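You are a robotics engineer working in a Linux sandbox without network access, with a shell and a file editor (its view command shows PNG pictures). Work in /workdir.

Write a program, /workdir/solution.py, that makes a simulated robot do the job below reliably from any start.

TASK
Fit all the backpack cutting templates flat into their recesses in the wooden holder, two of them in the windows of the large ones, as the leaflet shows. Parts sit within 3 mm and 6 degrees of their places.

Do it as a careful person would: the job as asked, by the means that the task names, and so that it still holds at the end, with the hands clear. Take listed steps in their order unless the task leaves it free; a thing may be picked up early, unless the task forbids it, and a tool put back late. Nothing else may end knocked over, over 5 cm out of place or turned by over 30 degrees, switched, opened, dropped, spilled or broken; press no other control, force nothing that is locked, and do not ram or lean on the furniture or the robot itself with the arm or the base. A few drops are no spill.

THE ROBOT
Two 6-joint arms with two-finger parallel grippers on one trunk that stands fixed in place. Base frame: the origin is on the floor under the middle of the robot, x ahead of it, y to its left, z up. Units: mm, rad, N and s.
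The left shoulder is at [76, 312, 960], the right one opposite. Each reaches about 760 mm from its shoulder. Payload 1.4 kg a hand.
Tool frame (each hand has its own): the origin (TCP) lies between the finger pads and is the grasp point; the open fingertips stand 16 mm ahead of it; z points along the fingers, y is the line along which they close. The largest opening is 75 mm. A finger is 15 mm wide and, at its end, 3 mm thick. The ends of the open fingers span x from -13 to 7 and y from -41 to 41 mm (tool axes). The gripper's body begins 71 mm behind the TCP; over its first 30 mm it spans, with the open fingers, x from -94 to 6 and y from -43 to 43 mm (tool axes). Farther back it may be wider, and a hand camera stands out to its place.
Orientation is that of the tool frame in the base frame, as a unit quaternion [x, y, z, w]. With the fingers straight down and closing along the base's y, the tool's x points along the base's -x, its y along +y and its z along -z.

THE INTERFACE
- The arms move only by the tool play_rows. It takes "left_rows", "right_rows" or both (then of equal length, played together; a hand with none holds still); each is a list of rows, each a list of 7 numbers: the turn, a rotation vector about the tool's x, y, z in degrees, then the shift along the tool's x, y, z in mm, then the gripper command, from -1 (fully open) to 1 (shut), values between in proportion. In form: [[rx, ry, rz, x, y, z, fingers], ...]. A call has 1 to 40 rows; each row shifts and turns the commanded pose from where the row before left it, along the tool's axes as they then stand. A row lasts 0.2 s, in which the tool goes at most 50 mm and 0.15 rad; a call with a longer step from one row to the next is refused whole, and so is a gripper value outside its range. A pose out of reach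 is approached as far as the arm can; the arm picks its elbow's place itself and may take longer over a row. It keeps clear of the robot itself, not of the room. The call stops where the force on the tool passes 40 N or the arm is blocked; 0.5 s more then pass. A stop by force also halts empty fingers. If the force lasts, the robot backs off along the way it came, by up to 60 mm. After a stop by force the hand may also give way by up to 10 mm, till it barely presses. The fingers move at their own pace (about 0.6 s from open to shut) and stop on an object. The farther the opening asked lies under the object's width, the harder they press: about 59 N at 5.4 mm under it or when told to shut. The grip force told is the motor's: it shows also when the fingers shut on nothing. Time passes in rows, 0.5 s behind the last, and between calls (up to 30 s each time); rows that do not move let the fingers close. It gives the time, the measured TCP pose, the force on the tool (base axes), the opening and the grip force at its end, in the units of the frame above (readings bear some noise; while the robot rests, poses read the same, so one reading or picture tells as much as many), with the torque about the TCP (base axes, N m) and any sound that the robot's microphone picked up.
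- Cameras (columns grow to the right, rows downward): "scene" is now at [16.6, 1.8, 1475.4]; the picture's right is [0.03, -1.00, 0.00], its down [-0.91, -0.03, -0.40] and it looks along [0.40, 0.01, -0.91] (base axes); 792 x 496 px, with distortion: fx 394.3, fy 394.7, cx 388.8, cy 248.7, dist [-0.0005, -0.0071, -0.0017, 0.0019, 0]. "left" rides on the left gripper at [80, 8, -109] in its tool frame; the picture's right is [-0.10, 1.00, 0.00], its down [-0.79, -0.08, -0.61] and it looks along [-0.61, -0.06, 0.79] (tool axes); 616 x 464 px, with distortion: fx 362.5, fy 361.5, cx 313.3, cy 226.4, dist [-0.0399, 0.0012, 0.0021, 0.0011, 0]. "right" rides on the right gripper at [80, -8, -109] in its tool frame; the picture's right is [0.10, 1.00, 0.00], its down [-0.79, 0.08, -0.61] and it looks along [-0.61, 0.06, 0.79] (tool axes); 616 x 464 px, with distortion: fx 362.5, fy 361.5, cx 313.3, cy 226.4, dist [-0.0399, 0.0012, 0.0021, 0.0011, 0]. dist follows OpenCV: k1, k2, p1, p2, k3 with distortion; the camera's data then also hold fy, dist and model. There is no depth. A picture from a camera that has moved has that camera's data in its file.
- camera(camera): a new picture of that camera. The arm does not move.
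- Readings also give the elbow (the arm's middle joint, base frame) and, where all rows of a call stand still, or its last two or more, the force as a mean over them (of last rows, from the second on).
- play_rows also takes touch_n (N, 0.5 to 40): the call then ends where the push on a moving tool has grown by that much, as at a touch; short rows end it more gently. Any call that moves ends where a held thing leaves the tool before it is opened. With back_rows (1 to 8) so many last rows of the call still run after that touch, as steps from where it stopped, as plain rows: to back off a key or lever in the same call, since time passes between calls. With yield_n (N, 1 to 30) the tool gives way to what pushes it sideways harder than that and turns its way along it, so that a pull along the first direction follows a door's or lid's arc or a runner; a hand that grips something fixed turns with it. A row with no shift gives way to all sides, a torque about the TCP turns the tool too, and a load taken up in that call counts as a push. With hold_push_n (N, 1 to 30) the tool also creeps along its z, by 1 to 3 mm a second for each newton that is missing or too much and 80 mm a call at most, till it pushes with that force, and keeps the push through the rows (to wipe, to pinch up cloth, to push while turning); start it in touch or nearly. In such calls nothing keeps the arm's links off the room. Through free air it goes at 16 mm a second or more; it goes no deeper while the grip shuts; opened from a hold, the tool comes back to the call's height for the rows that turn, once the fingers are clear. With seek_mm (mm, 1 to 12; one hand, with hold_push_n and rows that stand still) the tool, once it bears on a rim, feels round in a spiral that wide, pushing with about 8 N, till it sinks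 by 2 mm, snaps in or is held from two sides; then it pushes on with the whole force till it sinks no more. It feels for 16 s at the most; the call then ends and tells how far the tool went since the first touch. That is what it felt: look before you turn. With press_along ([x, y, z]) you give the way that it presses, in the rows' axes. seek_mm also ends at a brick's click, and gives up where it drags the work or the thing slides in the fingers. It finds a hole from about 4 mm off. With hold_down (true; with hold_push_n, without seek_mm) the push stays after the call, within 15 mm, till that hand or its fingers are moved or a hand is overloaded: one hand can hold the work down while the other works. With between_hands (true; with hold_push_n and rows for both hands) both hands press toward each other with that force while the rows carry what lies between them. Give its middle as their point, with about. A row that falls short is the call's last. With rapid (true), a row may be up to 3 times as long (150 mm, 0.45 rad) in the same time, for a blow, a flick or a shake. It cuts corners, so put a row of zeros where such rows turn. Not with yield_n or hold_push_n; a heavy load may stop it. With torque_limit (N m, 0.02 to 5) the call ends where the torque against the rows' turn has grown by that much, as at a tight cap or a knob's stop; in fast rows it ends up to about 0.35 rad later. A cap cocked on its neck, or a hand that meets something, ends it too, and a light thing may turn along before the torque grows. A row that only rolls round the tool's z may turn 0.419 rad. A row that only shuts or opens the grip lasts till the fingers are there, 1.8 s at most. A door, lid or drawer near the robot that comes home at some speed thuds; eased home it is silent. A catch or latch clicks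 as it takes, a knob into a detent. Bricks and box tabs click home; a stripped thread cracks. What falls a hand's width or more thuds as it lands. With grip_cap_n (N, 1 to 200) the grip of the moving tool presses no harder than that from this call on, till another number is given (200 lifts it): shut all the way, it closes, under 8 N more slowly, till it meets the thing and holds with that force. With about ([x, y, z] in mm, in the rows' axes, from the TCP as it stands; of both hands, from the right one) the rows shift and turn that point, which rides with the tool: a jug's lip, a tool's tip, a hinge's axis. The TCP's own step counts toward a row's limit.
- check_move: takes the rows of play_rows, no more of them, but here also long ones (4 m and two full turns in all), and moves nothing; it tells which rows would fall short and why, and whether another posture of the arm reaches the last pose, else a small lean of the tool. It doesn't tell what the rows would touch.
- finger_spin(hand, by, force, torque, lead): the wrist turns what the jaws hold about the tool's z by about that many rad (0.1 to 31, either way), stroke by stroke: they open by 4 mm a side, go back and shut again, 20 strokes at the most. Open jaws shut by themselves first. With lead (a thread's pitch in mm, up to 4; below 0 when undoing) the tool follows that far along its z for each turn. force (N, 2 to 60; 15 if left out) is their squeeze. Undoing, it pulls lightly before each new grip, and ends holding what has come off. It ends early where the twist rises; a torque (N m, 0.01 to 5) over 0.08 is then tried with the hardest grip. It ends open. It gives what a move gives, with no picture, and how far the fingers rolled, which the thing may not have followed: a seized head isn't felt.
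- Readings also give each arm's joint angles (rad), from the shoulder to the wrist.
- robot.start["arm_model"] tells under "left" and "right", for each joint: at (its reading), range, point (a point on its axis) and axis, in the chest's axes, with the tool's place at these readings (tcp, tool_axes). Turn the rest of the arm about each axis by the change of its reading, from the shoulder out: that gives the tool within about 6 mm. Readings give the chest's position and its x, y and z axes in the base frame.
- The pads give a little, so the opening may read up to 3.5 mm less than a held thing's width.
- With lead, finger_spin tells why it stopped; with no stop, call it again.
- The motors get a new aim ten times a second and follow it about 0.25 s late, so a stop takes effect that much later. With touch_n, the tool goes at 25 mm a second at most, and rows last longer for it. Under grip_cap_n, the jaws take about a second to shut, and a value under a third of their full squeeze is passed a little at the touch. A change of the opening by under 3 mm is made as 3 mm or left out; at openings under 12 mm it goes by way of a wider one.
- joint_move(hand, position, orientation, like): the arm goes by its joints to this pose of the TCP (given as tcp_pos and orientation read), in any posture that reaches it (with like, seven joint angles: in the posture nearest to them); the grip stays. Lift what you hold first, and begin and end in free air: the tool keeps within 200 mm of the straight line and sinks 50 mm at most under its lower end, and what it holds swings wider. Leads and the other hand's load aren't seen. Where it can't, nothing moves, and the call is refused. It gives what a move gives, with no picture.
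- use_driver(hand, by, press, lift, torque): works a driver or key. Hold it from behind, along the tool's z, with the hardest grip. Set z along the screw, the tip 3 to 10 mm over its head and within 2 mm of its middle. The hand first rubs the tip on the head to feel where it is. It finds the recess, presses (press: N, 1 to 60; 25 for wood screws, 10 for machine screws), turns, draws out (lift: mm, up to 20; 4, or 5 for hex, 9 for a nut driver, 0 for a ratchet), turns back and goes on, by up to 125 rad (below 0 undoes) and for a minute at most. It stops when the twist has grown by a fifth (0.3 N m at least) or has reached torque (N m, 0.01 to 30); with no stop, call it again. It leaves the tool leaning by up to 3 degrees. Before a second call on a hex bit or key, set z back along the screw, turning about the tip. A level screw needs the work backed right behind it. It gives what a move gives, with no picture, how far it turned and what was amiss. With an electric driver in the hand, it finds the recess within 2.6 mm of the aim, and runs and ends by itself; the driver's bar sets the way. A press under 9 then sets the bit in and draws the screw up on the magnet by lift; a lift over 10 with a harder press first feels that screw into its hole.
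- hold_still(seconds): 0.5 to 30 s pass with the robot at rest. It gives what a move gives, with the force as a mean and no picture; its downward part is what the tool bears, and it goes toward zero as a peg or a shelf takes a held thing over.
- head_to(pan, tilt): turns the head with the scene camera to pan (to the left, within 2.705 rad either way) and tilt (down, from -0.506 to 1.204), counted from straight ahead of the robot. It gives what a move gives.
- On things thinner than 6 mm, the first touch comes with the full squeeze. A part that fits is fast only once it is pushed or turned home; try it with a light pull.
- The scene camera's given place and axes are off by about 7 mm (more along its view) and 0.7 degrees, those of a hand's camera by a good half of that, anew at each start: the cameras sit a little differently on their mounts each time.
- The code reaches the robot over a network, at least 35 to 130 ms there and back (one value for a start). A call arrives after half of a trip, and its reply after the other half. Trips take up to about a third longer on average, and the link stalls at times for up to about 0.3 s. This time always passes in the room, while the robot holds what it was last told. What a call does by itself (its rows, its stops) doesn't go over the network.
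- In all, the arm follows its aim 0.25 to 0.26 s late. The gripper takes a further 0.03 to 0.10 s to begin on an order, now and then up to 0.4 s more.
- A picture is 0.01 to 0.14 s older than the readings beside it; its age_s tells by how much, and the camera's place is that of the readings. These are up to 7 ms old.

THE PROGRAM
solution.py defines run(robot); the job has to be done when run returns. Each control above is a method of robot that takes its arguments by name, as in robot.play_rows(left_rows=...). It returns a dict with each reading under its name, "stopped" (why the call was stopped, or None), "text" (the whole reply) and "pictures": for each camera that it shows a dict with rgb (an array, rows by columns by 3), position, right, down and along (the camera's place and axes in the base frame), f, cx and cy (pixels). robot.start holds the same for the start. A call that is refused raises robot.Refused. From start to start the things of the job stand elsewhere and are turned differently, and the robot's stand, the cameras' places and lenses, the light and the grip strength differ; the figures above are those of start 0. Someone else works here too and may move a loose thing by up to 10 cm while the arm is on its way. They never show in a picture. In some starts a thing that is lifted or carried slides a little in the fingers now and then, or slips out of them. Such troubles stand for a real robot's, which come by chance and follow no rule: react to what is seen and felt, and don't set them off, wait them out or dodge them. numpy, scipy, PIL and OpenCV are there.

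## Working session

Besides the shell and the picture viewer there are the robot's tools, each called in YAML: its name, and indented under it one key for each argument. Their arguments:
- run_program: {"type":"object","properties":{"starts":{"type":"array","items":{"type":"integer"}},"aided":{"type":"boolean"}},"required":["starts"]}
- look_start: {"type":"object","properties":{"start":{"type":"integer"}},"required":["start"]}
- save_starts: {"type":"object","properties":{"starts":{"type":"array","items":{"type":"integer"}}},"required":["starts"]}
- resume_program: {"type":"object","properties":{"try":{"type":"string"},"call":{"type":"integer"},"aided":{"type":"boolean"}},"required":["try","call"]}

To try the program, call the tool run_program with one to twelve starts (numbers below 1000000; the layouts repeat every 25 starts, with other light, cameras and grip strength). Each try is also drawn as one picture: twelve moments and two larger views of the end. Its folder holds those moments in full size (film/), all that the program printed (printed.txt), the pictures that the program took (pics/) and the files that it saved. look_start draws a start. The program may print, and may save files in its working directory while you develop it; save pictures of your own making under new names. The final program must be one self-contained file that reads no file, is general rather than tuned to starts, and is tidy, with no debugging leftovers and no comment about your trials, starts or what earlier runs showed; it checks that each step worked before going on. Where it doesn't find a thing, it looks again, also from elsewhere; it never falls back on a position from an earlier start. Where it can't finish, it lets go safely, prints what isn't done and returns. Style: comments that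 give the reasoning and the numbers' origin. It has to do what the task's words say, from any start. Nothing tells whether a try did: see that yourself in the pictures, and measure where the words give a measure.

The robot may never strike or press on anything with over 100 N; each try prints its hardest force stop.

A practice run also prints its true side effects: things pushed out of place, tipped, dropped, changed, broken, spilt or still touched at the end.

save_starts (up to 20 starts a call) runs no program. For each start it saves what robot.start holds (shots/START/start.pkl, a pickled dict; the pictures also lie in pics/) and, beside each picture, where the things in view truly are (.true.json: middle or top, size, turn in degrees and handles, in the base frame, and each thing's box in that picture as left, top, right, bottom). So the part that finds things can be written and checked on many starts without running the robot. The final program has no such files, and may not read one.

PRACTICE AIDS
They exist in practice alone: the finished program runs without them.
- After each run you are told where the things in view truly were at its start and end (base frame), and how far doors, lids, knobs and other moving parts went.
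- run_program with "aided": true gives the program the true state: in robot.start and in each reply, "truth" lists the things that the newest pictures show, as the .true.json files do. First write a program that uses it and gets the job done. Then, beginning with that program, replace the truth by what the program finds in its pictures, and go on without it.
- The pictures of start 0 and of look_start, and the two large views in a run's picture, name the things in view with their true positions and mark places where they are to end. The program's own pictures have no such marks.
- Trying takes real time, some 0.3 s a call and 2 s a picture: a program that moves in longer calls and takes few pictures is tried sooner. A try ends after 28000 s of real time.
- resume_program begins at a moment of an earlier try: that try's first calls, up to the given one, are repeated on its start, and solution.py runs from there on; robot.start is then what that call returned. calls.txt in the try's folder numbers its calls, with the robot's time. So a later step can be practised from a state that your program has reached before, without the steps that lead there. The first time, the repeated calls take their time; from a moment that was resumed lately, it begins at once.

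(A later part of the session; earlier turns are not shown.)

View /workdir/v/a.png

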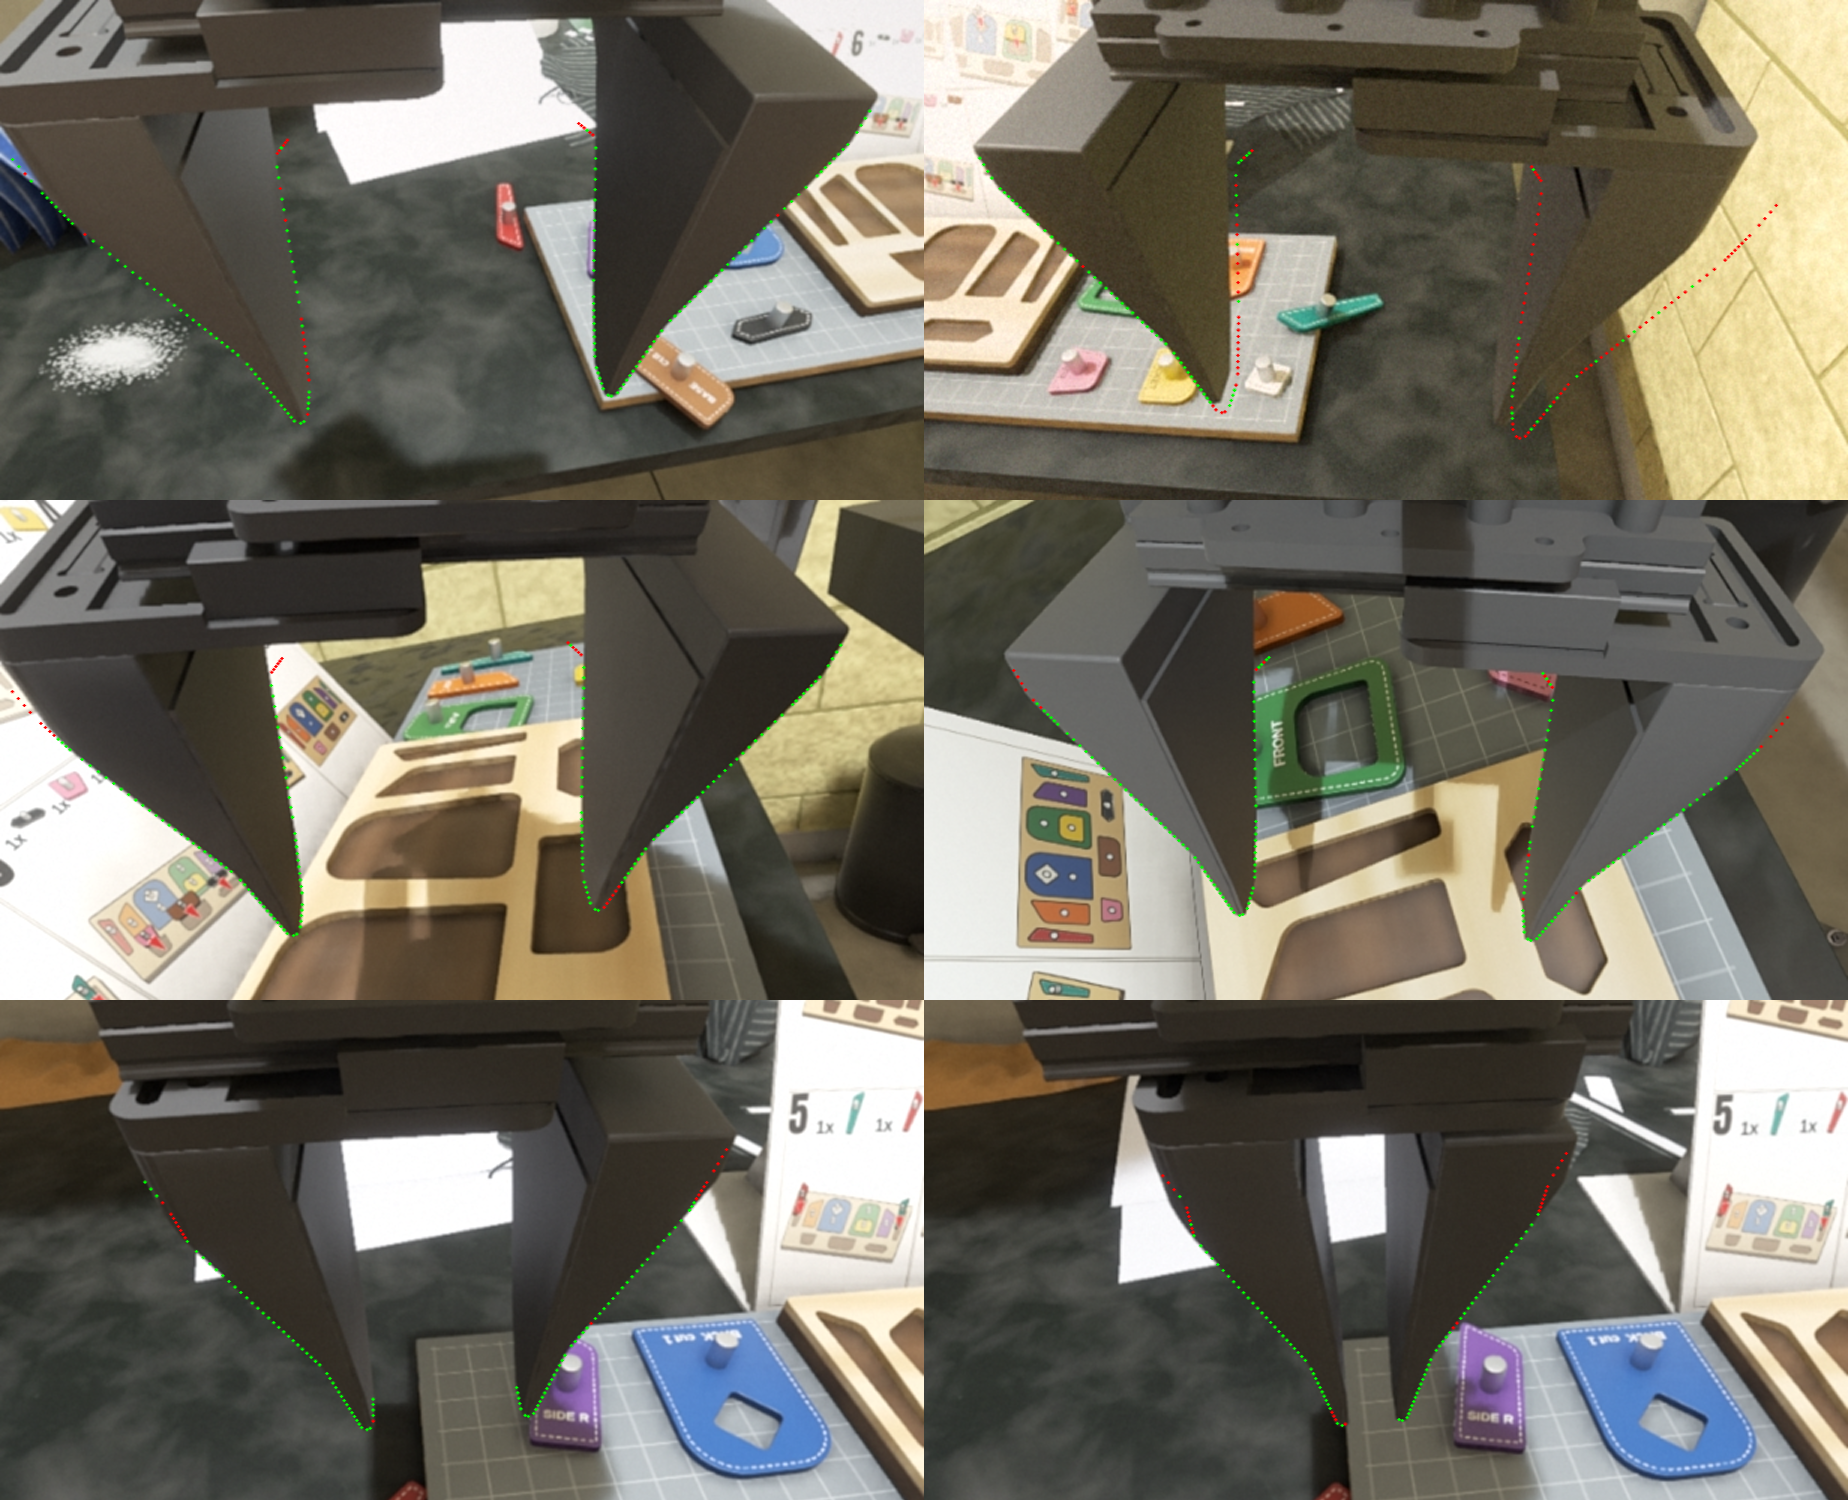

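```bash
cd /workdir; for f in t5 t6 t7 t9 t10; do echo "## $f"; cat dev/$f.py; done | cut -c1-260 | head -150; python3 -c "
import pickle
R,use=pickle.load(open('v/holder.pkl','rb'))
for k in R: print(k,R[k].round(2).tolist())"
```

```text
## t5
from g import *
import glob
def en(f,box,sc=3):
    im=cv2.imread(f)[::-1,::-1];x0,y0,x1,y1=box
    im=cv2.resize(im[y0:y1,x0:x1],None,fx=sc,fy=sc,interpolation=cv2.INTER_CUBIC)
    im=(255*(im/255.)**0.55).astype('u1')
    for x in range(x0//50*50+50,x1,50): cv2.line(im,((x-x0)*sc,0),((x-x0)*sc,8),(0,0,255));cv2.putText(im,str(x),((x-x0)*sc,20),0,.4,(0,0,255))
    for y in range(y0//50*50+50,y1,50): cv2.line(im,(0,(y-y0)*sc),(8,(y-y0)*sc),(0,0,255));cv2.putText(im,str(y),(10,(y-y0)*sc),0,.4,(0,0,255))
    return im
cv2.imwrite('v/a.png',np.vstack([en('v/e2/43_right_holder.png',(0,0,616,320)),en('v/e2/08_right_g1.png',(0,0,616,320))]))
## t6
from hb import *
X={'left':[1.11,-4.66,6.95,-7.54,0.59,1.44,-3.77,0.23,6.59,-0.02,0.18,0.26],'right':[1.09,-1.02,1.81,-2.37,2.52,4.39,3.22,4.03,-2.7,-0.05,0.03,0.04]}
C={'left':[80.19,7.69,-108.44,-28.39,-31.39,91.84],'right':[80.12,-8.1,-109.29,-30.51,-27.72,81.18]}
k=np.array([1,1,1,.01745,.01745,.01745])
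TB=tr(418,-90,768)@rot(2,-np.pi/2)
def cam0(e):
    h=e['c'];x=np.array(X[h]);return fk(h,joints(e['r'],h)+np.radians(x[:6]))@ex(C[h]*k)@ex(x[6:]*k)
if __name__=='__main__':
  ims=[]
  for i,(x0,x1) in [(5,(170,420)),(16,(170,420)),(14,(170,420)),(0,(-420,-170)),(28,(-420,-170)),(30,(-420,-170))]:
    e=pics[i];im,_=rect(e['p'],inv(cam0(e))@TB,0,x0,x1,-125,125,0.4)
    for x in range(-400,401,20):
        for y in range(-100,101,20): cv2.circle(im,(int((x-x0)/.4),int((125-y)/.4)),2,(255,0,0),-1)
    ims.append(im[:,:,::-1])
  cv2.imwrite('v/a.png',np.vstack([np.hstack(ims[:3]),np.hstack(ims[3:])]))
## t7
from t6 import *
from f import *
P,D,K=boardF()
out=[]
for i,e in enumerate(pics[:32]):
    if i in(1,2,3,4,6,7,8,9): continue
    v=View(e['p'],masks[e['c']]);T0=inv(cam0(e))@TB
    Pc=ap(T0,P);k=(Pc[:,2]>30)&(abs(Pc[:,:2]).max(1)<1.2*Pc[:,2])&(Pc[:,2]<350)
    F=lambda c:(P[k],D[k],K[k],np.ones(k.sum()))
    c0=np.median(P[k],0);G=tr(c0);F=lambda c:(P[k]-c0,D[k],K[k],np.ones(k.sum()))
    Ts=np.array([T0@G@tr(a,b,0) for a in(-14,-7,0,7,14) for b in (-14,-7,0,7,14)])
    T,sc,m=fit(v,Ts,F,[10,10,8,6,4,3,2,2],[20,20,10,.05,.05,.05]);b=sc.argmax();e['T']=T[b]@inv(G)
    print(i,e['c'],sc[b].round(2),lgd(inv(cam0(e))@TB@inv(e['T'])),lgd(inv(T0@G)@T[b]))
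    out.append(draw(v,m,b,1))
cv2.imwrite('v/a.png',np.vstack([np.hstack(out[i:i+3]) for i in (0,6,15,21)]))
pickle.dump([e for e in pics[:32] if 'T' in e],open('v/grid.pkl','wb'))
## t9
from t6 import *
from f import *
grid=pickle.load(open('v/grid.pkl','rb'));del grid[14],grid[6]
LS=[(-11,-50,3),(2,-50,3),(11,34,3),(-11,50,3)];LG=[(-18,-45,3),(18,-45,3),(18,45,3),(-18,24.5,8)]
SH={'back':[(-39,-52,3),(39,-52,3),(39,52,26),(-39,52,26)],'front panel':[(-39,-52,10),(39,-52,10),(31,52,20),(-31,52,20)],'left gusset':LG,'right gusset':mir(LG),'left strap':LS,'right strap':mir(LS),
'bag':[(-39,-19,14),(39,-19,14),(39,19,3),(-39,19,3)],'side':[(-17,-17,8),(17,-17,8),(22,17,2),(-22,17,2)],'handle':[(-26,-11,2),(26,-11,2),(36,0,2),(26,11,2),(-26,11,2),(-36,0,2)],'front pocket':[(-25,-20,3),(25,-20,3),(25,20,14),(-25,20,14)]}
truth={}
for e in pics:
    for t in e['truth']: truth[t['name']]=t
out=[];res={}
for name,V in SH.items():
    t=[t for n,t in truth.items() if n.startswith(name)][0]
    p,n,_=outline(V,1.);W=tr(*t['centre'][:2],t['centre'][2]-12)@rot(2,np.radians(t['yaw']))@tr(0,-(p[:,1].max()+p[:,1].min())/2,0)
    def F(c):
        side=((c[:,None,:2]-p)*n).sum(-1)>0
        P=np.concatenate([np.broadcast_to(p,side.shape+(2,)),np.where(side,0,6.)[...,None]],-1)
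        return P,tang(n),np.full(len(p),ANY),np.ones(side.shape)
    c=[]
    for e in grid:
        v=View(e['p'],masks[e['c']]);T0=e['T']@inv(TB)@W
        m=look(v,T0[None],F,2)
        if m['w'].mean()<0.7: continue
        T,sc,m=fit(v,T0[None],F,[4,3,2,2],[2,2,.01,1e-4,1e-4,.03]);c.append((np.linalg.norm(T[0,:3,3])/m['w'].mean(),e,T[0],sc[0]))
    c.sort(key=lambda x:x[0]);res[name]=[(e,T) for d,e,T,s in c]
    print(name,[(round(d),s.round(2),lg(inv(W)@TB@inv(e['T'])@T)[:2].round(1)) for d,e,T,s in c])
    im,_=rect(c[0][1]['p'],c[0][2],6,-42,42,-55,55,.2)
    for q in p: cv2.circle(im,(int((q[0]+42)*5),int((55-q[1])*5)),1,(255,0,0),-1)
    for x in range(-40,41,10):
        for y in range(-50,51,10): cv2.circle(im,((x+42)*5,(55-y)*5),1,(0,0,0),-1)
    out.append(im[:,:,::-1])
cv2.imwrite('v/a.png',np.vstack([np.hstack(out[:4]),np.hstack(out[4:8]),np.hstack(out[8:]+[out[0]*0]*2)]))
pickle.dump((SH,res),open('v/parts.pkl','wb'))
## t10
from t6 import *
from f import *
SH,res=pickle.load(open('v/parts.pkl','rb'))
def inset(V,d):
    V=np.array(V,float);P=V[:,:2];e=np.roll(P,-1,0)-P;e/=np.linalg.norm(e,axis=1)[:,None];n1=np.c_[e[:,1],-e[:,0]];n0=np.roll(n1,1,0)
    return np.c_[P-d*(n0+n1)/(1+(n0*n1).sum(1))[:,None],np.maximum(V[:,2]-d,0.01)]
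KN={'back':(0,-20),'front panel':(0,27),'left gusset':(0,-6),'right gusset':(0,-6),'left strap':(-1,10),'right strap':(1,10),'bag':(0,0),'side':(0,-1),'handle':(0,0),'front pocket':(0,0)}
WIN={'back':sh([(0,-19,3),(19,0,3),(0,19,3),(-19,0,3)],0,22),'front panel':sh([(-25.7,-20.7,3.7),(25.7,-20.7,3.7),(25.7,20.7,14.7),(-25.7,20.7,14.7)],0,-20)}
for name,V in SH.items():
    p,n,cs=outline(inset(V,3),0.7);kd=DARK if name in('side','front pocket') else LIGHT
    F=lambda c:(z3(p,6),tang(n),np.full(len(p),kd),np.ones(len(p)))
    a=np.linspace(0,2*np.pi,40,endpoint=False);c=np.c_[np.cos(a),np.sin(a)]
    print(name)
    for e,T0 in res[name][:3]:
        v=View(e['p'],masks[e['c']])
        T,sc,m=fit(v,T0[None],F,[3,2,2],[2,2,2,1e-4,1e-4,.03])
        px=np.linalg.norm(m['J'][0,:,:2],axis=1);seg=np.repeat(np.arange(len(cs)),cs);ok_=(m['w'][0]*m['st'][0]>.5)
        off=[np.median((m['d'][0]/px*np.sign((m['J'][0,:,:2]*n).sum(1)))[ok_&(seg==i)]) if (ok_&(seg==i)).sum()>2 else np.nan for i in range(len(cs))]
        G=tr(*KN[name],24);Fk=lambda _:(z3(6*c,0),tang(c),np.full(40,ANY),np.ones(40))
        Tk,sk,mk=fit(v,np.array([T[0]@G@tr(i,j,0) for i in(-2,0,2) for j in(-2,0,2)]),Fk,[5,4,3,2,2],[4,4,1e-3,1e-4,1e-4,1e-4]);b=sk.argmax()
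        rad=6+np.median(mk['d'][b]/(mk['J'][b,:,:2]*c).sum(1))
        o=''
        if name in WIN:
            wp,wn,wc=outline(WIN[name],1);Tw,sw,mw=fit(v,T,lambda _:(z3(wp,6),tang(wn),np.full(len(wp),ANY),np.ones(len(wp))),[3,2,2],[2,2,1e-3,1e-4,1e-4,1e-4])
            o=f"win {lg(inv(T[0])@Tw[0])[:2]} {np.median(mw['d'][0]/(mw['J'][0,:,:2]*wn).sum(1)):.2f}"
        print('  ',sc.round(2),'dz',lg(inv(T0)@T[0])[2].round(2),np.array(off),'knob',(inv(T[0])@Tk[b])[:2,3],rad.round(2),sk[b].round(2),'cam',inv(T[0])[:3,3].round(0),o)
ls [[-165.73, -24.57, 4.04], [-151.41, -24.63, 3.95], [-142.36, 60.18, 4.32], [-165.55, 77.3, 3.82]]
lg [[-133.82, -19.66, 4.06], [-96.99, -19.62, 4.82], [-96.69, 72.2, 3.9], [-133.53, 50.97, 8.63]]
back [[-87.88, -26.61, 4.04], [-8.41, -26.6, 4.24], [-8.48, 78.64, 26.63], [-87.65, 78.5, 26.78]]
front [[7.93, -26.64, 10.88], [87.59, -26.62, 10.87], [79.48, 78.71, 20.61], [16.25, 78.62, 20.95]]
rg [[133.65, 51.01, 8.29], [96.31, 72.33, 3.76], [95.69, -19.58, 4.18], [133.82, -19.56, 4.2]]
rs [[165.7, 77.28, 3.58], [142.29, 60.24, 4.18], [151.3, -24.52, 4.1], [165.86, -24.56, 4.07]]
side [[-122.74, -75.48, 8.24], [-87.69, -75.55, 8.23], [-82.37, -40.24, 2.96], [-127.82, -40.22, 2.85]]
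floor [[-39.73, -77.51, 14.61], [39.44, -77.66, 14.8], [39.56, -38.11, 4.04], [-40.0, -38.17, 4.01]]
handle [[83.29, -69.67, 3.03], [136.11, -69.6, 3.06], [146.94, -57.82, 2.85], [136.14, -46.13, 3.03], [83.46, -46.12, 3.05], [72.8, -57.74, 2.93]]
outer [[-176.0, -88.0, 5.56], [176.0, -88.0, 5.89], [176.0, 88.0, 5.73], [-176.0, 88.0, 5.21]]
```

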